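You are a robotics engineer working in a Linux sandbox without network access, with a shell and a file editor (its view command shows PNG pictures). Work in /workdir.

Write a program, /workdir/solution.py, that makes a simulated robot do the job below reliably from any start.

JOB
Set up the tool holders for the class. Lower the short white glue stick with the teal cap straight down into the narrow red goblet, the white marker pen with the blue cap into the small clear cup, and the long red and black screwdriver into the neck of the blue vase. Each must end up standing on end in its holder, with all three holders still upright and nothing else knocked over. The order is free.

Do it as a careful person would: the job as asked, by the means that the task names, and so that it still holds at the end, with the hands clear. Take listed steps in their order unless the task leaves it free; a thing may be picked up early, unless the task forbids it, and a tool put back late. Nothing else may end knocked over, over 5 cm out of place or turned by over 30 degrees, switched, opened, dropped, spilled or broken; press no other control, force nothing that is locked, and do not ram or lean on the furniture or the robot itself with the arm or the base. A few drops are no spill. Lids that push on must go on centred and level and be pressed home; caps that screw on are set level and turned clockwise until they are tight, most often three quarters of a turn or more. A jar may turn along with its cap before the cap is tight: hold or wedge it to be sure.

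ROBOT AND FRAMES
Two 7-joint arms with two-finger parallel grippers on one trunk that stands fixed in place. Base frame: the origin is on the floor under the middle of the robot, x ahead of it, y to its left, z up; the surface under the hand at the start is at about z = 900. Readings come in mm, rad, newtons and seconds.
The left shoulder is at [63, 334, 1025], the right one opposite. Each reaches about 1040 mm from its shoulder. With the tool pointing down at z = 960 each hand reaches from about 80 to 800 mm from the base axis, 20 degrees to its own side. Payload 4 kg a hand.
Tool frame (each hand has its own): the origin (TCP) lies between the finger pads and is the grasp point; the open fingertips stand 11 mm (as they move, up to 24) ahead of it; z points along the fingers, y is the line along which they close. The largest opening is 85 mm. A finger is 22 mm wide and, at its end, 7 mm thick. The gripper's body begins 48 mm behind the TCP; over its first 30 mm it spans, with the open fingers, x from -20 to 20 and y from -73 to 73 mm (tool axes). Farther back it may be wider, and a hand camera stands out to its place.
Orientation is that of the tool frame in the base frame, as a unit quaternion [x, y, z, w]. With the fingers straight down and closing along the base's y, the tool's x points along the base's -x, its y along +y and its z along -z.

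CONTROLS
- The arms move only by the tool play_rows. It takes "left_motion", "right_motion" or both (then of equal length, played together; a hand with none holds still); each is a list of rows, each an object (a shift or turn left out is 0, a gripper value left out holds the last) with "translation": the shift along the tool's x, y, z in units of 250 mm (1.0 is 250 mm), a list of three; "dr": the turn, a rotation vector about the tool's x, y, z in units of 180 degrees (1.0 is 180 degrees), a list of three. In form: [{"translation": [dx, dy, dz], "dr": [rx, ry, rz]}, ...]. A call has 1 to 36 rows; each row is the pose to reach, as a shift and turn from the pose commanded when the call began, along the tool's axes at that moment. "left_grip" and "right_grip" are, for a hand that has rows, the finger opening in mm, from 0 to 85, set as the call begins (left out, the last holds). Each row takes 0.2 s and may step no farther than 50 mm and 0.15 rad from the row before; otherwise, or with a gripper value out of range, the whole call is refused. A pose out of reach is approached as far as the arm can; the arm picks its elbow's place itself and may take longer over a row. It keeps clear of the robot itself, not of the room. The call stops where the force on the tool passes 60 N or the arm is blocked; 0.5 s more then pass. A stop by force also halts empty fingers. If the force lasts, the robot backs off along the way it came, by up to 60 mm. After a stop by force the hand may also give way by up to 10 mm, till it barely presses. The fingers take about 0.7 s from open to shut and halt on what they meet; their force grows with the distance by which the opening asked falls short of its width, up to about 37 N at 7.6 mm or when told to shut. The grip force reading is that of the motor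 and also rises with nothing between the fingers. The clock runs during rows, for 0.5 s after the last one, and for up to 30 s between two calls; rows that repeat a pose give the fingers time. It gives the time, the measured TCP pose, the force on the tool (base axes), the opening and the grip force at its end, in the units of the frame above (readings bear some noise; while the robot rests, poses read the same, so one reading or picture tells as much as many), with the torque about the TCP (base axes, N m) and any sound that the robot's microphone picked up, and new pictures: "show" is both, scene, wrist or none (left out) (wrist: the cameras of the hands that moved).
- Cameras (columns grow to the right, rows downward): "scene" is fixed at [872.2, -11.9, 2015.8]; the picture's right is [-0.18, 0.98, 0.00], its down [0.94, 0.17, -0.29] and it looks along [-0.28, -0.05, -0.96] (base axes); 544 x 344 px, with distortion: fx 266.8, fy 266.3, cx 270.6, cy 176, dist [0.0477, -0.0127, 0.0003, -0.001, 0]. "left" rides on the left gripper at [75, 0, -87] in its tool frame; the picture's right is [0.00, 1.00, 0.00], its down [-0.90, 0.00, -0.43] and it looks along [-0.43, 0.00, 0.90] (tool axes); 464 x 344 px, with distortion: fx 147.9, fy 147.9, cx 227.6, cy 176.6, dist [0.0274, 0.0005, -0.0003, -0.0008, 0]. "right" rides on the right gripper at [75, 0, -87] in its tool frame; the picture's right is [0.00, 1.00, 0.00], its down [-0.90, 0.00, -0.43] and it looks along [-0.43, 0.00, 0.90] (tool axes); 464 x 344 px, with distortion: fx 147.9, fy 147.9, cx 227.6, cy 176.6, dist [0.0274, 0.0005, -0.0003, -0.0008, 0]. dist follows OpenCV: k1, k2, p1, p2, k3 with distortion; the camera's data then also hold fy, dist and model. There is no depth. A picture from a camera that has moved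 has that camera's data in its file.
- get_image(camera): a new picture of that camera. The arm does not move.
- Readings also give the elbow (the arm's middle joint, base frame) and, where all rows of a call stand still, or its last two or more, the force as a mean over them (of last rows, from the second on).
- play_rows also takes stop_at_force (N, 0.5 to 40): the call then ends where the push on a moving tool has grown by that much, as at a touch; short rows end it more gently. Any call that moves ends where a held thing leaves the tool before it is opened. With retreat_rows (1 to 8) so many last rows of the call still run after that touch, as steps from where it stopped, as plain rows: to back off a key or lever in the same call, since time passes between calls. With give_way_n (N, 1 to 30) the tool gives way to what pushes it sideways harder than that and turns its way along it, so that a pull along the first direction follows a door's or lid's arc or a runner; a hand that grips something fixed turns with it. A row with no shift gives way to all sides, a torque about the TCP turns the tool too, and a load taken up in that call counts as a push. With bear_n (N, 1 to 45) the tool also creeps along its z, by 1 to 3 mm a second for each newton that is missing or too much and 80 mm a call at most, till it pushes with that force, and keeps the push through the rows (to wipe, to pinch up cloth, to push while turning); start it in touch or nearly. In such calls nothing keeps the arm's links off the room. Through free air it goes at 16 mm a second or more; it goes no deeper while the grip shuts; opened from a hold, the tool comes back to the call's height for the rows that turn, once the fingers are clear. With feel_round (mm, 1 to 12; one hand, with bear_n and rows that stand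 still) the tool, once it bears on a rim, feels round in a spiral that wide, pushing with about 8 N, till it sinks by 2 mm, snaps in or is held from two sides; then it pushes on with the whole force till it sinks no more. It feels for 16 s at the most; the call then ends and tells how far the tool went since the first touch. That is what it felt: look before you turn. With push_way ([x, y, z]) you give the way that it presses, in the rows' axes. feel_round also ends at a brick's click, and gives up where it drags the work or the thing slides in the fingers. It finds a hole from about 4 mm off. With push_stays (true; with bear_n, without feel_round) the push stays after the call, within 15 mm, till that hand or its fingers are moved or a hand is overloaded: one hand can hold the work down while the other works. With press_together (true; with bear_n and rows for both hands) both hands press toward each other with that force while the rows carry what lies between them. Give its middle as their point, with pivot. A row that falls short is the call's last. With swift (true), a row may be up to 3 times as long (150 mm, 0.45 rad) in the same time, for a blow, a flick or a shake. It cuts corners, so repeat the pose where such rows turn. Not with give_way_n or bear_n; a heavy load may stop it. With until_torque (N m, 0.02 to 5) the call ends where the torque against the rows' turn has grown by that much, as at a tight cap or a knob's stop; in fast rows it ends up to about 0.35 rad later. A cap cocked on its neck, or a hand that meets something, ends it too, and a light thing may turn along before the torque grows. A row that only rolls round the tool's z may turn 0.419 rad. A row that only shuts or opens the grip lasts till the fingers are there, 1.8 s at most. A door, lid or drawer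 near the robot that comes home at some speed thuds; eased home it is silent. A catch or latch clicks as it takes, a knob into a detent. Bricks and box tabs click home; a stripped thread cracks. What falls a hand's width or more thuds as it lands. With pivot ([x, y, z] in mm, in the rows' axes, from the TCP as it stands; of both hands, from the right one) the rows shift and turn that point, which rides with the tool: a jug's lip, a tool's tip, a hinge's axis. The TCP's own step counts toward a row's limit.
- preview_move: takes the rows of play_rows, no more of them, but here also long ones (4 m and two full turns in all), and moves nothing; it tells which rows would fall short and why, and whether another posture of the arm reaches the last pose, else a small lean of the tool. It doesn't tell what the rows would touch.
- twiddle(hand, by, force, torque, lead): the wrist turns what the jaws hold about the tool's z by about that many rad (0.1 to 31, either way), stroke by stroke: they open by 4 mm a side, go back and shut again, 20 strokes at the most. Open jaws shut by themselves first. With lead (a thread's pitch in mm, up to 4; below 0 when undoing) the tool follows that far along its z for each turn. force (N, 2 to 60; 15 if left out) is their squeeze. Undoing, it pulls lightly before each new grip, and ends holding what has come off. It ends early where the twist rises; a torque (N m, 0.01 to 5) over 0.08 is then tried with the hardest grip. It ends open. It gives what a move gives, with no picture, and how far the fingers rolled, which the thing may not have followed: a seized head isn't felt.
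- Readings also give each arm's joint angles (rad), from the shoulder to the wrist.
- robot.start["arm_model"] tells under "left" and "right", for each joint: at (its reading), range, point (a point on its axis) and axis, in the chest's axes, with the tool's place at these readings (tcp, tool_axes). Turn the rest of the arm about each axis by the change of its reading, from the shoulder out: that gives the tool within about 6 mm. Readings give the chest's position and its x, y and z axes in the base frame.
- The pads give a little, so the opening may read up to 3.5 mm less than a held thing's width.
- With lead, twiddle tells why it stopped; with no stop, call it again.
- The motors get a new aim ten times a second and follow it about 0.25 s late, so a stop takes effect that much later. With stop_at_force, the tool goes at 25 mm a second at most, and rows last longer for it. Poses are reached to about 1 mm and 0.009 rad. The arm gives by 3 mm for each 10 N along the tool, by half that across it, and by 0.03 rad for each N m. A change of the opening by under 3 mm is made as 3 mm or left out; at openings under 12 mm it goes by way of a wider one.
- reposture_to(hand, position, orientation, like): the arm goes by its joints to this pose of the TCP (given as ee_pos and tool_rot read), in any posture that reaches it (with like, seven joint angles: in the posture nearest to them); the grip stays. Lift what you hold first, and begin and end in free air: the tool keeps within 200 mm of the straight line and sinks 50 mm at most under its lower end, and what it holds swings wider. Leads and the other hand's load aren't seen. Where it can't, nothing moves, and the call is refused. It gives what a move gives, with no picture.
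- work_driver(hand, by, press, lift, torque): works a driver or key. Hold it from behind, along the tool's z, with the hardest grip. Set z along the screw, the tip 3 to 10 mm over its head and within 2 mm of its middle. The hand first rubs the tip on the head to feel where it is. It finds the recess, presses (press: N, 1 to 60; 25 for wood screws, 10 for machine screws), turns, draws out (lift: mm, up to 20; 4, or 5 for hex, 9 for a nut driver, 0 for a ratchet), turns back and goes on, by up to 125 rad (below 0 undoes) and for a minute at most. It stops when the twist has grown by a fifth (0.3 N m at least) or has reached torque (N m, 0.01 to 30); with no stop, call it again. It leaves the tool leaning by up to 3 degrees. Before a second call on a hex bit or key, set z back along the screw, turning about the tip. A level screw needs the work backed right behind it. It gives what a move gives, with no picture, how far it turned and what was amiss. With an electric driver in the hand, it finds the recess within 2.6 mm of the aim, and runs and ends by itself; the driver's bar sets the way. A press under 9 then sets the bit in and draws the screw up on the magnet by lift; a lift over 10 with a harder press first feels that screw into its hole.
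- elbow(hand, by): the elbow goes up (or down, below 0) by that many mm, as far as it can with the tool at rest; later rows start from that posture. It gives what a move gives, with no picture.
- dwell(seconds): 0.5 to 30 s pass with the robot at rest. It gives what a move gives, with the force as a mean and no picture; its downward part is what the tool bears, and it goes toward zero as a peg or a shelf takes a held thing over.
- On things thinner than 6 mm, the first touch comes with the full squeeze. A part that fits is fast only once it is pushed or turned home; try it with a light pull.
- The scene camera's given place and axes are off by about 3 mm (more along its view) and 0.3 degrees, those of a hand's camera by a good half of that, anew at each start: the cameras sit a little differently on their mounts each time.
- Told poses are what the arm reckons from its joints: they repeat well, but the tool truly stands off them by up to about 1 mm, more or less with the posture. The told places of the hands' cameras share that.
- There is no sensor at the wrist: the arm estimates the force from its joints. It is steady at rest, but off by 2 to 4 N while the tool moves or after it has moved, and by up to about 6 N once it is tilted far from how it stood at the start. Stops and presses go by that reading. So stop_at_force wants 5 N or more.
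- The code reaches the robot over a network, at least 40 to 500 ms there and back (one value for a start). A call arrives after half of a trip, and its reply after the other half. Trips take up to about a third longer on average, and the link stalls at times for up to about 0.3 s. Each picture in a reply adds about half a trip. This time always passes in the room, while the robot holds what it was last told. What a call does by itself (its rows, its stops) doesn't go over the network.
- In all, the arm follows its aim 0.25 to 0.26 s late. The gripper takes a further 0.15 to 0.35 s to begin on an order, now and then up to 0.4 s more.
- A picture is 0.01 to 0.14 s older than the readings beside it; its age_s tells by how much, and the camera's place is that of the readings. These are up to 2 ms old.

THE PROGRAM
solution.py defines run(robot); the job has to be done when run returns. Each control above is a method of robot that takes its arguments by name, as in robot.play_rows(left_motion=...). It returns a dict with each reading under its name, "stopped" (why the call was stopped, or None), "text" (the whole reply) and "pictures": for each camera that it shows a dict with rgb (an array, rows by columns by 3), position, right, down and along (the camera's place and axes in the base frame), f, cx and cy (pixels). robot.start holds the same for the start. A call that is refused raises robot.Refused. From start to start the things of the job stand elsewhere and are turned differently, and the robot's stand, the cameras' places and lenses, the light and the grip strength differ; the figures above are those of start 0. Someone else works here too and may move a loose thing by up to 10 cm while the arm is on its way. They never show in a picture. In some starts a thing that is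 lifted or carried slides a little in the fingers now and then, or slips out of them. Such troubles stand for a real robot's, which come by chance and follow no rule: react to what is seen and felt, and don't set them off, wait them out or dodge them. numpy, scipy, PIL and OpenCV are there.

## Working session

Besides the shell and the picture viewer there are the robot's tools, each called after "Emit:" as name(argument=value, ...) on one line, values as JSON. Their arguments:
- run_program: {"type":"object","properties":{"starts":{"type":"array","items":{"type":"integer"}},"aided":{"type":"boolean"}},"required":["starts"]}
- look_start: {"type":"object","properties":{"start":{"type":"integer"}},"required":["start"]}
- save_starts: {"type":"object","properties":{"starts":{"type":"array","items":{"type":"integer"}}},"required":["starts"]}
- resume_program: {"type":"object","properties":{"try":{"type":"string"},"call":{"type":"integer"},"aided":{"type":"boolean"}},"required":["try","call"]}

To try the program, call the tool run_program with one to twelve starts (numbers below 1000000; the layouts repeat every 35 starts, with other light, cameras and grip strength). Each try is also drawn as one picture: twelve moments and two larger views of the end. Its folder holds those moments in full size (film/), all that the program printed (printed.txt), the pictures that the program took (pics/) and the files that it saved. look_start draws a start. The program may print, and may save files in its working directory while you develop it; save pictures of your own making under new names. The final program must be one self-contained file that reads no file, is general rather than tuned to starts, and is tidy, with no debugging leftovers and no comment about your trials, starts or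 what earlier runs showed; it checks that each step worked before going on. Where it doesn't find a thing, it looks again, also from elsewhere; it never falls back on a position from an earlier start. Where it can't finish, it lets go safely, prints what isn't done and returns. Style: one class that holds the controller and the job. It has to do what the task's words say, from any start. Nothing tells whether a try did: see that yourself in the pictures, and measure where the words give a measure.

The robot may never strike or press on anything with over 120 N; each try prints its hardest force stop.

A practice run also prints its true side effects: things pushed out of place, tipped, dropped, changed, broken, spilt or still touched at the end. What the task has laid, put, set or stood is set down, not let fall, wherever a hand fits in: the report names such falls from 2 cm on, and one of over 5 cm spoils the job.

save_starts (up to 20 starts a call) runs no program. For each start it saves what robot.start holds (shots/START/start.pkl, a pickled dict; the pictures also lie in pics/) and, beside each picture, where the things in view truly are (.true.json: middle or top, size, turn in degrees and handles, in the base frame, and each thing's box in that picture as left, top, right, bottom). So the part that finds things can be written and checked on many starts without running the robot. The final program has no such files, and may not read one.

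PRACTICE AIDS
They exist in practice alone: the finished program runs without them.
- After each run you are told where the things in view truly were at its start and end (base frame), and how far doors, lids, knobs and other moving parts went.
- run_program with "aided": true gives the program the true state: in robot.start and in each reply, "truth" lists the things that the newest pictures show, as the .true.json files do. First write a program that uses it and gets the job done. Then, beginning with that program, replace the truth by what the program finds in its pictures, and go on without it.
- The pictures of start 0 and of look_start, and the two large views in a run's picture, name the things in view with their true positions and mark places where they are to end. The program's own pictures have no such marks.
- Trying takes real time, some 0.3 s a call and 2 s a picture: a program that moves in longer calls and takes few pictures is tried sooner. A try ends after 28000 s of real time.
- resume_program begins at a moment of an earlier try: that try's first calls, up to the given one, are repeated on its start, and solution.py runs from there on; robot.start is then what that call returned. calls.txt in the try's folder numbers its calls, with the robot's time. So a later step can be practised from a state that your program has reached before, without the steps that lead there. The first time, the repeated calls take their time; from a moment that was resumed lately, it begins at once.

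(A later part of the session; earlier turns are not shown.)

```bash
cd /workdir && cat src/j_job.py
```

```text
# ---------------------------------------------------------------- the controller and the job

class HolderJob:
    """A step that doesn't work raises RuntimeError; the job then looks again and tries anew."""

    def __init__(self, robot):
        self.robot = robot
        self.reading = robot.start
        chest = np.array(robot.start["chest position"])
        self.arms = {hand: make_arm(robot.start["arm_model"][hand], chest) for hand in HANDS}
        self.mounts = {hand: np.zeros(3) for hand in HANDS}
        self.parked = {hand: self.joints(hand) for hand in HANDS}
        self.random = np.random.default_rng(0)
        self.hand = "left"   # the hand at work; the other one is parked
        self.load = None     # what it holds: name, grip, width, and the pose it was taken from
        self.poses = {}      # the things that rest on the bench or in a holder
        self.homes = {}      # where holders were found that have to be stood upright
        self.done = set()    # the tools that were seen standing in their holders
        self.field = None    # distances from everything else that stands on the bench
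        self.bare = None     # how far the bare bench reaches round each place

    # ------------------------------------------------------------ readings and plain moves

    def joints(self, hand):
        return np.array(self.reading[hand + "_joint angles"])

    def opening(self):
        return self.reading[self.hand + "_width"]

    def tool(self):
        return (np.array(self.reading[self.hand + "_ee_pos"]),
                Rotation.from_quat(self.reading[self.hand + "_tool_rot"]).as_matrix())

    def load_pose(self):
        tcp, frame = self.tool()
        return tcp + frame @ self.load.grip[0], frame @ self.load.grip[1]

    def command(self, control, **arguments):
        """Runs a control of the robot, checks that the load is still held, and tells why it stopped."""
        try:
            self.reading = getattr(self.robot, control)(**arguments)
        except self.robot.Refused as refusal:
            return f"refused, {refusal}"
        if self.load and self.opening() < 10:
            name = self.load.name
            self.poses[name] = bench_pose(name, middle_of(name, self.load_pose()), level(0.0))
            self.load = None
            raise RuntimeError(f"the {name} slipped out of the fingers")
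        return self.reading["stopped"]

    def set_fingers(self, opening):
        if abs(opening - self.opening()) > 1:
            self.command("play_rows", **{self.hand + "_motion": [{}] * 3, self.hand + "_grip": float(min(opening, 85))})

    def slide(self, tcp, frame, step=15.0, **options):
        """Moves the tool along a straight line, about `step` mm a row, and tells how far it fell short."""
        start, axes = self.tool()
        shift, turn = (tcp - start) @ axes, Rotation.from_matrix(axes.T @ frame).as_rotvec()
        count = int(np.clip(max(np.linalg.norm(shift) / step, np.linalg.norm(turn) / 0.06) + 2, 2, 35))
        parts = np.r_[np.sin(np.arange(1, count + 1) / count * np.pi / 2) ** 2, 1]
        rows = [{"translation": (part * shift / 250).tolist(), "dr": (part * turn / np.pi).tolist()} for part in parts]
        self.command("play_rows", **{self.hand + "_motion": rows}, **options)
        return np.linalg.norm(self.tool()[0] - tcp)

    def lift(self, height):
        tcp, frame = self.tool()
        self.slide(tcp + height * UP, frame)

    # ------------------------------------------------------------ keeping clear

    def gaps(self, hand, q, opening, load=None, picking=None, into=None):
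        """The free room round each ball of the arm, for rows of joint angles.

        `picking` names a thing that the fingers may touch, `into` the holder (or the bench) that
        the fingers and the load go down to; with either, they may come down to the bench.
        """
        fingers = finger_balls(opening)
        carried = load_balls(load.name, load.grip) if load else np.zeros((0, 4))
        middles, radii = arm_balls(self.arms[hand], q, np.vstack([hand_balls(opening), fingers, carried]))
        first_finger = len(radii) - len(carried) - len(fingers)
        room = middles[..., 2] - TABLE
        if self.field is None:
            room[:, 4:] -= 160
        else:
            if picking or into:
                room[:, first_finger:] = np.inf
            room = np.minimum(room, look_up(self.field, middles))
        for name, pose in self.poses.items():
            if not (load and name == load.name):
                end = first_finger if name in (picking, into) else None
                room[:, :end] = np.minimum(room[:, :end], distance_to(name, pose, middles[:, :end]))
        other = next(name for name in HANDS if name != hand)
        others, sizes = arm_balls(self.arms[other], self.parked[other], np.vstack([hand_balls(85), [0, 0, -15, 55]]))
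        room = np.minimum(room, (cdist(middles.reshape(-1, 3), others[0]) - sizes).min(1).reshape(room.shape))
        trunk = np.interp(middles[..., 2], [1430, 1530], [35, 140])
        room = np.minimum(room, np.linalg.norm(middles[..., :2], axis=2) - trunk)
        if picking or into:
            room[:, first_finger:] += LEAST_GAP - 2
        return room - radii

    @staticmethod
    def crowding(gaps):
        return 0.6 * np.exp(-np.maximum(gaps, -40) / 20).sum(-1)

    def strain(self, hand, q):
        """A cost for joints near their ends, a stretched arm and a low elbow."""
        arm = self.arms[hand]
        spare = np.minimum(q - arm.limits[0], arm.limits[1] - q)
        return (1.5 * np.exp(-spare / 0.15).sum(1) + 3 * np.exp(-(q[:, 3] - 0.3) / 0.15)
                + 1.5 * forward(arm, q)[3][:, 3, 2] ** 2)

    def judge_ways(self, ways):
        """How much room each way (a row of postures) lacks, and its cost. Loads go low over bare bench."""
        part = np.linspace(0, 1, 12)[:, None]
        q = (ways[:, :-1, None] * (1 - part) + ways[:, 1:, None] * part).reshape(len(ways), -1, 7)
        gaps = self.gaps(self.hand, q.reshape(-1, 7), self.opening(), self.load).reshape(*q.shape[:2], -1)
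        needed = np.minimum(np.minimum(gaps[0, 0], gaps[0, -1]) - 2, 2 * LEAST_GAP)
        lacking = np.maximum(needed - gaps, 0).max((1, 2))
        tcp = forward(self.arms[self.hand], q.reshape(-1, 7))[0].reshape(len(ways), -1, 3)
        steps, times = np.linalg.norm(np.diff(tcp, axis=1), axis=2), abs(np.diff(q, axis=1)).max(2)
        if self.load:
            times *= 1 + (tcp[:, 1:, 2] - TABLE) / 200 * (1 + 2 * np.exp(-look_up(self.bare, tcp[:, 1:]) / 40))
        cost = (times + steps * (1 + 4 * self.crowding(gaps[:, 1:])) / 300).sum(1)
        return lacking, cost + 0.5 * lacking + 20 * (lacking > 0)

    def find_way(self, goal):
        """The postures, a short step apart, of the best clear way to a posture."""
        arm, start = self.arms[self.hand], self.joints(self.hand)
        ends = forward(arm, [start, goal])[0]
        count = 2 + int(max(abs(goal - start).max() / 0.6, np.linalg.norm(ends[1] - ends[0]) / 170))
        plain, line = np.linspace(start, goal, count + 1), np.linspace(*ends, count + 1)
        waves = np.sin(np.outer(np.linspace(0, np.pi, count + 1), [1, 2, 3]))
        aside = unit(np.cross(ends[1] - ends[0], UP))
        ways = np.array([plain] + [settle(arm, plain, line + np.sqrt(waves[:, :1]) * (up * UP + out * aside), None, 8)[0]
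                                   for up in (0, 40, 90, 160) for out in (0, -70, 70)])
        lacking, cost = self.judge_ways(ways)
        for spread in (0.1, 0.2, 0.1, 0.4, 0.2, 0.1, 0.5, 0.2, 0.1):
            if lacking.min() == 0:
                break
            kept = ways[np.argsort(cost)[:4]]
            bent = kept + spread * (waves / [1, 2, 3]) @ self.random.normal(size=(16, 4, 3, 7))
            bent[..., 1:-1, :] = np.clip(bent[..., 1:-1, :], arm.limits[0] + 0.08, arm.limits[1] - 0.08)
            ways = np.concatenate([kept, *bent])
            lacking, cost = self.judge_ways(ways)
        if lacking.min() > 0:
            raise RuntimeError("there is no clear way for the arm")
        best = np.where(lacking > 0, np.inf, cost).argmin()
        return ways[best, 1:] if best or len(ways) > 13 else np.linspace(start, goal, count)[1:]

    def travel(self, goal):
        """Brings the arm by its joints to a posture."""
        if abs(goal - self.joints(self.hand)).max() < 0.01:
            return
        way = self.find_way(goal)
        for q, tcp, frame in zip(way, *forward(self.arms[self.hand], way)[:2]):
            stopped = self.command("reposture_to", hand=self.hand, position=tcp.tolist(), like=q.tolist(),
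                                   orientation=Rotation.from_matrix(frame).as_quat().tolist())
            if stopped and not (stopped.startswith("refused") and self.slide(tcp, frame) < 5):
                raise RuntimeError(f"the arm was stopped on its way: {stopped}")

    def reach_any(self, tcp, frame, cost, then=None):
        """Goes to the best of these poses in free air, with a view to going on to the posture `then`."""
        hand = self.hand
        q, index = postures(self.arms[hand], tcp, frame)
        if len(q):
            gaps = self.gaps(hand, q, self.opening(), self.load)
            total = cost[index] + 2 * self.crowding(gaps) + 0.5 * self.strain(hand, q)
            for posture in [self.joints(hand)] + ([] if then is None else [then]):
                total += 0.4 * np.linalg.norm(q - posture, axis=1)
            total[gaps.min(1) < 2.5 * LEAST_GAP] = np.inf
            if np.isfinite(total.min()):
                self.travel(q[total.argmin()])
                return True
        return False

    def park(self):
        x, height, heading = combinations([220, 250], [310, 360], np.radians([0, 45, -45, 90, -90]))
        tcp = np.stack(np.broadcast_arrays(x, 360 * HANDS[self.hand], TABLE + height), 1)
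        if not self.reach_any(tcp, tool_frame(heading, np.pi / 2), (x + height) / 100 + 0.3 * abs(heading)):
            raise RuntimeError("there is no room to park the arm")
        self.parked[self.hand] = self.joints(self.hand)

    def use(self, hand):
        if hand != self.hand:
            self.park()
            self.hand = hand

    # ------------------------------------------------------------ looking

    def snap(self, camera):
        picture, tool = dict(self.robot.get_image(camera=camera)["pictures"][camera]), self.tool()
        if camera in HANDS:
            picture["position"] = picture["position"] + tool[1] @ self.mounts[camera]
        view = make_view(picture, robot_parts(self.arms, self.reading, camera))
        view.tool = tool
        return view

    def survey(self):
        """Sweeps the hand cameras over the bench, finds the things and maps what else stands there."""
        for hand in HANDS:
            self.use(hand)
        self.park()
        scene = self.snap("scene")
        if self.field is None:
            self.find_all([scene])
        low, high = self.sector(scene)
        headings = np.arange(low - 0.12 - 0.06 * self.random.random(), high + 0.25, 0.125)
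        views = [view for hand, side in HANDS.items()
                 for view in self.sweep(hand, headings[headings * side > -0.07][::side])]
        if len(views) < 6:
            raise RuntimeError("the hand cameras couldn't be brought over the bench")
        self.find_all([scene] + views)
        things = [part for name, pose in self.poses.items() for part in thing_parts(name, pose, 7)]
        points = standing_points([without(view, things) for view in views])
        for name, pose in self.poses.items():
            points = points[distance_to(name, pose, points) > 15]
        cells, (low, high) = map_cells(), self.sector(scene)
        distance = np.linalg.norm(cells[..., :2], axis=2)
        unseen = (distance > 650) & (abs(heading_of(cells) - (low + high) / 2) > (high - low) / 2 + 0.5)
        farthest = max([900] + [np.linalg.norm(middle_of(*item)[:2]) for item in self.poses.items()])
        self.field = distance_field(points, unseen | (distance > farthest + 150))
        self.bare = bare_bench([scene] + views)

    def sweep(self, hand, headings):
        """Views from stations out along the headings and back; they also calibrate the hand's camera."""
        if len(headings) < 3:
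            return []
        self.use(hand)
        stations = [(heading, 450, 290 + 40 * (i % 2), 24) for i, heading in enumerate(headings)]
        stations += [(heading, 390 + 50 * (i % 2), 250, 54) for i, heading in enumerate(headings[::-2])]
        turn, dip = combinations(np.radians([0, 15, -15, 30, -30, 45, -45]), np.radians([0, 12, 24]))
        views = []
        for heading, distance, height, pitch in stations:
            tcp = np.tile(level(heading) * distance + UP * (TABLE + height), (len(turn), 1))
            if self.reach_any(tcp, tool_frame(heading + turn, np.radians(pitch) + dip), 3 * abs(turn) + 4 * dip):
                views.append(self.snap(hand))
        if len(views) > 3:
            error = mount_error(views)
            self.mounts[hand] += error
            for view in views:
                view.eye += view.tool[1] @ error
        return views

    def find_all(self, views):
        for name in SHAPES:
            if name not in self.done:
                self.poses.pop(name, None)
                fits = find_resting(name, views)
                if fits and fits[0].support > 0.18:
                    self.poses[name] = fits[0].pose

    def sector(self, scene):
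        """The headings between which the things stand; wider, about where the scene camera looks, if one is missing."""
        aim = heading_of(scene.eye + scene.matrix[2] * (TABLE - scene.eye[2]) / scene.matrix[2, 2])
        least = 0.45 if len(self.poses) == len(SHAPES) else 0.7
        headings = [heading_of(middle_of(*item)) for item in self.poses.items()] + [aim - least, aim + least]
        return np.clip([min(headings), max(headings)], aim - 0.85, aim + 0.85)

    def look_at(self, target, earlier, distance, then):
        """A view of a place from the hand camera, from another side than the earlier views."""
        heading, rise, far, roll, aside = combinations(
            np.radians(np.arange(0, 360, 20)), np.radians([35, 50, 65, 80]), [1, 1.3, 1.8],
            np.radians(np.arange(0, 360, 45)), [0.4, -0.4] if self.load else [0])
        sight = tool_frame(heading, rise)
        eye = target - sight[:, :, 2] * (distance * far)[:, None]
        frame = sight @ Rotation.from_euler("ZXY", np.stack([roll, aside, 0.12 + 0 * roll], 1)).as_matrix()
        cost = 2.5 * (far - 1) + 1.5 * abs(rise - 1.05) + 0.3 * self.random.random(len(eye))
        line = eye[:, None] + (target - eye)[:, None] * np.linspace(0, 0.8, 14)[:, None]
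        cost += 4 * (look_up(self.field, line).min(1) < 15)
        for view in earlier:
            cost += 4 * np.exp((unit(eye - target) @ unit(view.eye - target) - 1) / 0.06)
        if not self.reach_any(eye - frame @ CAMERA, frame, cost, then):
< truncated lines 275-326 >
...untimeError(f"the {name} wasn't found")

    def measure_grip(self):
        """Finds how the load lies in the fingers now; gives the view."""
        view, (tcp, frame) = self.snap(self.hand), self.tool()
        fit = fit_held(self.load.name, self.load_pose(), view, tcp, frame)
        if fit.score > 0.25:
            self.load.grip = (fit.pose[0] - tcp) @ frame, fit.pose[1] @ frame
        return view

    # ------------------------------------------------------------ planning

    def stances(self, hand, tcp, frame, cost, rise, opening, **contact):
        """The ways to come straight down by `rise` to these poses, each with its posture on top and its cost."""
        arm = self.arms[hand]
        q, index = postures(arm, tcp, frame) if len(tcp) else ([], None)
        if not len(q):
            return None
        top, tcp, frame = q, tcp[index], frame[index]
        for part in (1 / 3, 2 / 3, 1):
            top, reached = settle(arm, top, tcp + part * rise * UP, frame, 3)
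        gaps = np.minimum(*(self.gaps(hand, posture, opening, **contact) for posture in (q, top)))
        cost = cost[index] + self.crowding(gaps) + np.maximum(self.strain(hand, q), self.strain(hand, top))
        cost += 2 * np.maximum(abs(top - q).max(1) - 0.5, 0)
        good = reached & (gaps.min(1) > LEAST_GAP) & (top[:, 3] > 0.3)
        return Record(tcp=tcp[good], frame=frame[good], top=top[good], cost=cost[good]) if good.any() else None

    def pick_stances(self, hand, name, hold, slant):
        """The ways to take the thing at s = hold, with its axis slanting so from the fingers."""
        pose, width, axis = self.poses[name], width_at(name, hold), np.array([np.sin(slant), 0, np.cos(slant)])
        tcp, frame = tool_poses((PINCH - hold * axis, axis), pose)
        height = np.minimum(*(fingertip_height(tcp, frame, opening) for opening in (width, width + SPARE_OPENING)))
        tcp = tcp + frame[:, :, 2] * (np.maximum(2 - height, 0) / np.minimum(frame[:, 2, 2], -0.1))[:, None]
        lean = abs(frame[:, 2, 1])
        good = (point_at(pose, hold)[2] - TABLE - 6 > lean * (width + SPARE_OPENING + 14) / 2) & (height > -12)
        return self.stances(hand, tcp[good], frame[good], 4 * lean[good], PICK_RISE, width + SPARE_OPENING, picking=name)

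    def put_stances(self, hand, load, goal):
        """The ways to bring the load down to a goal."""
        tcp, frame = tool_poses(load.grip, goal.pose)
        short = np.maximum(goal.rim - fingertip_height(tcp, frame, load.width), 0)
        tcp, good = tcp + short[:, None] * UP, short < MOST_FALL
        return self.stances(hand, tcp[good], frame[good], goal.cost + 0.1 * short[good], goal.rise,
                            load.width + RELEASE, load=load, into=goal.into)

    def plan(self, name, goals):
        """The best hand and grip for moving the thing to one of the goals, or None."""
        pose, plans = self.poses[name], []
        for hand, hold, slant in product(HANDS, SHAPES[name].holds, np.radians(np.arange(0, 360, 10))):
            picks = self.pick_stances(hand, name, hold, slant)
            if picks is None:
                continue
            tcp, frame = picks.tcp[picks.cost.argmin()], picks.frame[picks.cost.argmin()]
            load = Record(name=name, grip=((pose[0] - tcp) @ frame, pose[1] @ frame), width=width_at(name, hold))
            picks.cost += 0.2 * np.linalg.norm(picks.top - self.joints(hand), axis=1) + (hand != self.hand)
            for goal in goals:
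                puts = self.put_stances(hand, load, goal)
                if puts:
                    cost = picks.cost[:, None] + puts.cost + CARRYING * cdist(picks.top, puts.top, "chebyshev")
                    best = cost.min(1).argmin()
                    plans.append(Record(hand=hand, tcp=picks.tcp[best], frame=picks.frame[best], top=picks.top[best],
                                        width=load.width, goal=goal, cost=cost.min() + self.blindness(load, goal)))
        return min(plans, key=lambda plan: plan.cost, default=None)

    @staticmethod
    def blindness(load, goal):
        """A cost for grips with which the hand camera sees little of the holder under the load."""
        if goal.into == "bench":
            return 0
        sight = point_at(load.grip, -30 if goal.pose[1][2] > 0 else length_of(load.name) + 30) - CAMERA
        return np.interp(np.arctan2(sight[0], sight[2]), [-0.6, -0.3, 0, 0.26, 0.6], [4, 1.5, 0, 0, 2])

    def bench_goal(self, pose, cost=0.0):
        return Record(pose=pose, into="bench", rim=1, rise=PICK_RISE, cost=cost)

    def holder_goals(self, name, holder, depth):
        """The goals of standing the tool in the holder: foot first or, if it has two holds, top first."""
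        bottom = np.append(self.poses[holder][0][:2], TABLE + depth)
        poses = [(bottom, UP), (bottom + length_of(name) * UP, -UP)][:len(SHAPES[name].holds)]
        return [Record(pose=pose, into=holder, rim=length_of(holder) + 3, rise=length_of(holder) - depth + 30,
                       cost=1.0 * i) for i, pose in enumerate(poses)]

    def free_places(self, name, count=5):
        """Places on the bare bench, clear of everything, near the thing."""
        cells = map_cells().reshape(-1, 3)
        room = np.minimum(self.bare.ravel(), self.field[..., 0].ravel())
        for other, pose in self.poses.items():
            if other != name:
                room = np.minimum(room, distance_to(other, pose, cells + 40 * UP) - 20)
        start = middle_of(name, self.load_pose() if self.load else self.poses[name])
        reach = np.min([np.linalg.norm(cells - arm.shoulder, axis=1) for arm in self.arms.values()], 0)
        worth = np.minimum(room, length_of(name) / 2 + 25) - 0.05 * np.linalg.norm(cells - start, axis=1)
        worth[(room < length_of(name) / 2) | (reach > 780) | (reach < 280)] = -np.inf
        places = []
        while len(places) < count and np.isfinite(worth.max()):
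            places.append(cells[worth.argmax()])
            worth[np.linalg.norm(cells - places[-1], axis=1) < 80] = -np.inf
        return places

    def plan_turning(self, name, goals):
        """A plan that lays the thing down so that it can then be taken to one of the goals."""
        pose = self.poses[name]
        for place in self.free_places(name):
            stops = []
            for axis in lying_axes(name, 8):
                self.poses[name] = bench_pose(name, place, axis)
                onward = self.plan(name, goals)
                if onward:
                    stops.append(self.bench_goal(self.poses[name], onward.cost))
            self.poses[name] = pose
            plan = self.plan(name, stops)
            if plan:
                return plan
        raise RuntimeError(f"there is no way to take the {name} and bring it to its place")

    def nearest_hand(self, name):
        middle = middle_of(name, self.poses[name])
        return min(HANDS, key=lambda hand: np.linalg.norm(middle - self.arms[hand].shoulder) - 150 * (hand == self.hand))

    # ------------------------------------------------------------ handling

    def pick(self, name, plan):
        """Takes the thing as planned and lifts it."""
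        self.travel(plan.top)
        for height in (30, 0):
            view = self.snap(self.hand)
            if self.review(view) or not self.stays(name, view):
                self.slide(plan.tcp + PICK_RISE * UP, plan.frame)
                raise RuntimeError("something has been moved")
            self.set_fingers(plan.width + SPARE_OPENING)
            if self.slide(plan.tcp + height * UP, plan.frame, 5, stop_at_force=9) > 5:
                self.slide(plan.tcp + PICK_RISE * UP, plan.frame)
                raise RuntimeError(f"the fingers didn't get to the {name}")
        self.set_fingers(0)
        if not plan.width - 9 < self.opening() < plan.width + 6:
            self.let_go(plan.width + SPARE_OPENING)
            raise RuntimeError(f"the fingers didn't close on the {name}")
        (tcp, frame), pose = self.tool(), self.poses.pop(name)
        self.load = Record(name=name, grip=((pose[0] - tcp) @ frame, pose[1] @ frame), width=self.opening(), origin=pose)
        self.lift(PICK_RISE)
        self.measure_grip()

    def take(self, name, goals):
        """Takes the thing so that it can be brought to one of the goals, if need be by laying it down between."""
        for _ in range(3):
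            plan = self.plan(name, goals)
            self.use(plan.hand if plan else self.nearest_hand(name))
            self.locate(name, plan.top if plan else None)
            direct = self.plan(name, goals)
            plan = direct or self.plan_turning(name, goals)
            self.use(plan.hand)
            self.pick(name, plan)
            if direct:
                return plan.goal
            self.put(plan.goal)
        raise RuntimeError(f"the {name} couldn't be turned to suit the hand")

    def aim(self, goal):
        """The tool pose, turned least from the present one, that has the load at the goal."""
        if goal.into != "bench":
            foot, axis = self.poses[goal.into]
            if axis[2] < 0.9:
                raise RuntimeError(f"the {goal.into} doesn't stand upright")
            goal.pose = np.append(foot[:2], goal.pose[0][2]), goal.pose[1]
        _, frame = self.tool()
        frame = Rotation.align_vectors([goal.pose[1]], [frame @ self.load.grip[1]])[0].as_matrix() @ frame
        return goal.pose[0] - frame @ self.load.grip[0], frame

    def lower(self, goal):
        """Lowers the load from over the goal, watching it and the holder; tells whether it got down."""
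        heights = [goal.rise, goal.rise - 16] + ([] if goal.into == "bench" else [30])
        for height, following in zip(heights, heights[1:] + [None]):
            view = self.measure_grip() if height > 30 else self.snap(self.hand)
            if goal.into != "bench" and not self.stays(goal.into, view):
                return False
            tcp, frame = self.aim(goal)
            if moved(self.load.name, (goal.pose[0] + height * UP, goal.pose[1]), self.load_pose()) > 3:
                self.slide(tcp + height * UP, frame, 5)
            end = following or max(goal.rim - fingertip_height(tcp, frame, self.load.width), 1)
            if self.slide(tcp + end * UP, frame, 4, stop_at_force=8) > (5 if following else MOST_FALL + 3 - end):
                return False
        return True

    def put(self, goal):
        """Brings the load over the goal, lowers it straight down and lets go."""
        name = self.load.name
        for _ in range(4):
            self.aim(goal)
            stances, grip = self.put_stances(self.hand, self.load, goal), self.load.grip
            if stances is None:
                raise RuntimeError(f"the {name} can't be brought to its place as it is held")
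            cost = stances.cost + CARRYING * abs(stances.top - self.joints(self.hand)).max(1)
            self.travel(stances.top[cost.argmin()])
            top = self.tool()
            self.measure_grip()
            if moved(name, grip, self.load.grip) > 20:
                continue
            if self.lower(goal):
                self.poses[name] = self.load_pose()
                return self.let_go(self.opening() + RELEASE)
            self.lift(top[0][2] - self.tool()[0][2])
            self.measure_grip()
            if goal.into != "bench":
                self.locate(goal.into)
        raise RuntimeError(f"the {name} didn't go down into its place")

    def let_go(self, opening):
        self.load = None
        self.set_fingers(opening)
        self.lift(PICK_RISE)
        self.set_fingers(85)

    def empty_hand(self):
        """Sets a load down where it was taken from, or else on a free place, and opens the fingers."""
        if self.load:
            name = self.load.name
            self.measure_grip()
            axes = [*([UP] if "standing" in SHAPES[name].rests else []), *lying_axes(name, 12), self.load_pose()[1]]
            poses = [self.load.origin] + [bench_pose(name, *where) for where in product(self.free_places(name), axes)]
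            for goal in map(self.bench_goal, poses):
                if self.put_stances(self.hand, self.load, goal):
                    return self.put(goal)
            raise RuntimeError(f"there is no place to set the {name} down")
        self.set_fingers(85)

    # ------------------------------------------------------------ the job

    def stand_up(self, holder):
        """Stands a holder upright where it was found."""
        home = self.homes.setdefault(holder, middle_of(holder, self.poses[holder]))
        shifts = [np.zeros(3), *(25 * level(np.radians(np.arange(0, 360, 90))))]
        goals = [self.bench_goal(bench_pose(holder, home + shift, UP), 0.02 * np.linalg.norm(shift)) for shift in shifts]
        self.put(self.take(holder, goals))

    def advance(self, name, holder, depth):
        """Looks at the holder and does the next thing that it takes to have the tool standing in it."""
        if holder not in self.poses:
            raise RuntimeError(f"the {holder} hasn't been found")
        waiting = name in self.poses and distance_to(holder, self.poses[holder], middle_of(name, self.poses[name])) > 5
        if waiting or name not in self.poses:
            plan = waiting and self.plan(name, self.holder_goals(name, holder, depth))
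            self.use(plan.hand if plan else self.nearest_hand(holder))
        views = self.locate(holder)
        if self.poses[holder][1][2] < 0.9:
            return self.stand_up(holder)
        fit = fit_stowed(name, holder, self.poses[holder], depth, views)
        if fit.score > 0.4:
            self.poses[name] = fit.pose
            self.done.add(name)
        elif name in self.poses:
            self.put(self.take(name, self.holder_goals(name, holder, depth)))
        else:
            raise RuntimeError(f"the {name} hasn't been found")

    def step_back(self):
        """Takes the hand clear and checks that the filled holders still stand as they did."""
        self.park()
        scene = self.snap("scene")
        self.done = {name for name, holder, _ in PAIRS if name in self.done and self.stays(holder, scene)}

    def attempt(self, step, *arguments):
        try:
            self.empty_hand()
            step(*arguments)
        except RuntimeError as setback:
            print(f"Setback: {setback}")

    def run(self):
        for _ in range(3):
            self.attempt(self.survey)
            for pair, _ in product(PAIRS, range(6)):
                if self.field is not None and pair[0] not in self.done:
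                    self.attempt(self.advance, *pair)
            self.attempt(self.step_back)
            if len(self.done) == len(PAIRS):
                break
        for name, holder, _ in PAIRS:
            if name not in self.done:
                print(f"Not done: the {name} wasn't seen standing in the {holder}")


def run(robot):
    HolderJob(robot).run()
```

```bash
cd /workdir && sed -n 272,330p src/j_job.py; cat src/z_dev.py
```

```text
        for view in earlier:
            cost += 4 * np.exp((unit(eye - target) @ unit(view.eye - target) - 1) / 0.06)
        if not self.reach_any(eye - frame @ CAMERA, frame, cost, then):
            raise RuntimeError("the hand camera can't be brought to look there")
        return self.snap(self.hand)

    def past_others(self, name, view):
        """The view without what the load and the other things of the job hide of this thing."""
        def depth(thing):
            return np.linalg.norm(middle_of(thing, self.poses[thing]) - view.eye)

        parts = thing_parts(self.load.name, self.load_pose(), 4) if self.load else []
        for other, pose in self.poses.items():
            if not is_clear(other) and depth(other) < depth(name):
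                parts += thing_parts(other, pose, 2)
        return without(view, parts)

    def spot(self, name, views, within, needed=0.18):
        """Updates the pose of a resting thing from the views; tells whether it was found."""
        middle = middle_of(name, self.poses[name])
        fits = [fit_resting(name, bench_pose(name, middle, self.poses[name][1]), views)]
        if fits[0].score < 0.62 or fits[0].support < needed:
            fits += find_resting(name, views, middle, within, 3)
        best = max(fits, key=lambda fit: fit.support)
        if best.support > needed:
            self.poses[name] = best.pose
        return best.support > needed

    def stays(self, name, view):
        """Whether the view, as far as it shows the place of a resting thing, shows it still there."""
        fit = fit_resting(name, self.poses[name], [self.past_others(name, view)], 6)
        near = moved(name, self.poses[name], fit.pose) < 5 + 0.01 * np.linalg.norm(fit.pose[0] - view.eye)
        return fit.sighted < 0.2 or (near and fit.support > 0.03)

    def review(self, view):
        """Follows the things that the view shows to have been moved; tells whether there were any."""
        return any([self.spot(name, [self.past_others(name, view)], 130, 0.28) for name in self.poses
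                    if name not in self.done and not self.stays(name, view)])

    def locate(self, name, then=None):
        """Measures a resting thing from two sides; if it has gone, looks farther. Gives the last two views."""
        views, clear = [], []
        for attempt in range(7):
            middle = middle_of(name, self.poses[name])
            views.append(self.look_at(middle, views, 220 if attempt < 2 else 280, then))
            self.review(views[-1])
            clear.append(self.past_others(name, views[-1]))
            if self.spot(name, clear[-2:], 180):
                still = np.linalg.norm(middle_of(name, self.poses[name]) - middle) < 8
                if attempt and still and self.stays(name, views[-1]):
                    return views[-2:]
            elif attempt:
                self.spot(name, [self.past_others(name, self.snap("scene"))] + clear[1:], 500)
        del self.poses[name]
        raise RuntimeError(f"the {name} wasn't found")

    def measure_grip(self):
        """Finds how the load lies in the fingers now; gives the view."""
        view, (tcp, frame) = self.snap(self.hand), self.tool()


# ---- development hooks
import pickle as _pk, time as _tm, traceback as _tb, builtins as _bi
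_N={'glue stick':'glue stick','marker':'marker pen','screwdriver':'cross screwdriver','goblet':'faceted goblet','cup':'rinsing cup','vase':'fluted vase'}
_D=Record(pics=[],T={},log=[],job=None,t0=_tm.time(),extra={},fits=[])
def print(*a):
    _D.log.append('%5.0f %4.0f p%-3d '%(_D.job.reading['time'],_tm.time()-_D.t0,len(_D.pics)-1)+' '.join(map(str,a)))
def _r(x,n=0): return np.round(np.asarray(x,float),n).tolist() if n else np.round(x).astype(int).tolist()
def _err(name,pose):
    t=_D.T.get(_N[name])
    s='at %s tilt %.0f'%(_r(middle_of(name,pose)),np.degrees(np.arccos(np.clip(pose[1][2],-1,1))))
    return s+(' ERR %s truetilt %s'%(_r(middle_of(name,pose)-t['centre'],1),t['tilt']) if t else '')
class _Rob:
    def __init__(s,r): s.r=r; s.start=r.start; s.Refused=r.Refused
    def __getattr__(s,k):
        def f(**a):
            try: r=getattr(s.r,k)(**a)
            except s.Refused as e: print('  !! REFUSED',k,e,_r(_D.job.joints(_D.job.hand),2),_r(a.get('like',0),2),_r(a.get('position',0)));raise
            if k=='get_image':
                _D.T.update({t['name']:t for t in r.get('truth',[]) if t['name'] in _N.values()})
                j=_D.job;c=a['camera']
                _D.pics.append(dict(r['pictures'][c],cam=c,T=dict(_D.T),poses=dict(j.poses),mount=j.mounts.get(c,UP*0).copy(),load=j.load and Record(**vars(j.load)),state={k:v for k,v in j.reading.items() if k not in('pictures','arm_model','truth')}))
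            else:
                ex=[l for l in r['text'].split('\n') if l and not l.startswith(('time','left_','right_','chest','left joints','right joints'))]
                if r.get('stopped') or ex: print('  !!',k,(r.get('stopped') or '')[:70],[l for l in ex if not l.startswith('stopped')],r.get(_D.job.hand+'_ft_force'),r.get(_D.job.hand+'_width'))
            return r
        return f
def _wrap(obj,k,after):
    g=obj[k] if isinstance(obj,dict) else getattr(obj,k)
    def f(*a,**kw):
        r=g(*a,**kw); after(r,*a,**kw); return r
    if isinstance(obj,dict): obj[k]=f
    else: setattr(obj,k,f)
_G=globals()
_wrap(_G,'distance_field',lambda r,p,c:_D.extra.update(points=p,closed=c))
_wrap(_G,'bare_bench',lambda r,*a:_D.extra.update(bare=r))
_wrap(_G,'fit_resting',lambda r,*a,**k:(_D.fits.append('%.2f/%.1f'%(r.score,r.sighted)),setattr(_D,'last',r)))
def _fl():
    s=' '.join(_D.fits[:5]);_D.fits.clear();return s
_wrap(_G,'fit_held',lambda r,n,*a,**k:print('  held %.2f/%.2f'%(r.score,r.sighted),_err(n,r.pose),'moved %.1f'%moved(n,a[0],r.pose),'w',_D.job.opening()))
_wrap(_G,'fit_stowed',lambda r,n,*a,**k:print('  stowedfit %.2f/%.2f'%(r.score,r.sighted),_err(n,r.pose)))
_wrap(_G,'find_resting',lambda r,n,v,*a,**k:(not a) and (print(' find',n,len(v),[round(float(f.score),2) for f in r[:4]],r and _err(n,r[0].pose)),_fl()))
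_wrap(HolderJob,'spot',lambda r,s,n,v,*a,**k:print('  spot',n,r,len(v),_fl(),_err(n,s.poses[n])))
_wrap(HolderJob,'stays',lambda r,s,n,v:(_tb.extract_stack()[-3].name not in('review','locate') or not r) and print('  stays',n,r,_fl(),_err(n,_D.last.pose),'moved %.1f'%moved(n,s.poses[n],_D.last.pose)) or _fl())
_wrap(_G,'mount_error',lambda r,v:print(' mount',_r(r,1)))
_wrap(HolderJob,'find_way',lambda r,s,g:s.load and print('  carry',_r(forward(s.arms[s.hand],r)[0]),'dq %.1f'%abs(g-s.joints(s.hand)).max()))
_wrap(HolderJob,'advance',lambda r,s,*a:print('advanced',a[0],a[0] in s.done))
def _pl(r,s,n,*a,**k):
    if _tb.extract_stack()[-3].name=='plan_turning' and (r is None or r.goal.pose[1][2]**2>.9): return
    if r is None: print(' plan',n,None); return
    print(' plan',n,r.hand,'hold %.0f'%((r.tcp+12*r.frame[:,2]-s.poses[n][0])@s.poses[n][1]),'h%.0f p%.0f x%.1f'%(np.degrees(heading_of(r.frame[:,2])),np.degrees(np.arcsin(-np.clip(r.frame[2,2],-1,1))),r.frame[2,0]),r.goal.into,_r(r.goal.pose[0]),'cost %.1f'%r.cost)
_wrap(HolderJob,'plan',_pl)
def _sl(r,s,tcp,frame,*a,**k):
    e=s.tool()[0]-tcp
    if np.linalg.norm(e)>2: print('  slide',_r(tcp),'off',_r(e,1),'rot %.3f'%Rotation.from_matrix(s.tool()[1].T@frame).magnitude(),'F',s.reading[s.hand+'_ft_force'],'q',_r(s.joints(s.hand),2))
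_wrap(HolderJob,'slide',_sl)
_wrap(HolderJob,'set_fingers',lambda r,s,o,*a,**k:o<20 and print('  grip',s.opening(),s.reading[s.hand+'_grip_force']))
def run(robot):
    j=_D.job=HolderJob(_Rob(robot));st=robot.start
    _D.T.update({t['name']:t for t in st.get('truth',[])});T0=dict(_D.T)
    _D.pics+=[dict(p,cam=c,T=T0,poses={},load=None,state={k:v for k,v in st.items() if k not in('pictures','arm_model','truth')}) for c,p in st['pictures'].items()]
    try: j.run()
    except Exception: print('CRASH',_tb.format_exc())
    print('end')
    open('log.txt','w').write('\n'.join(_D.log)+'\n')
    _pk.dump(dict(pics=_D.pics,truth=T0,arms=j.arms,start={k:v for k,v in st.items()},**_D.extra),open('pics.pkl','wb'))
    _bi.print('\n'.join(l[:110] for l in _D.log if any(w in l for w in('Setback','CRASH','Not done','REFUSED'))))
```

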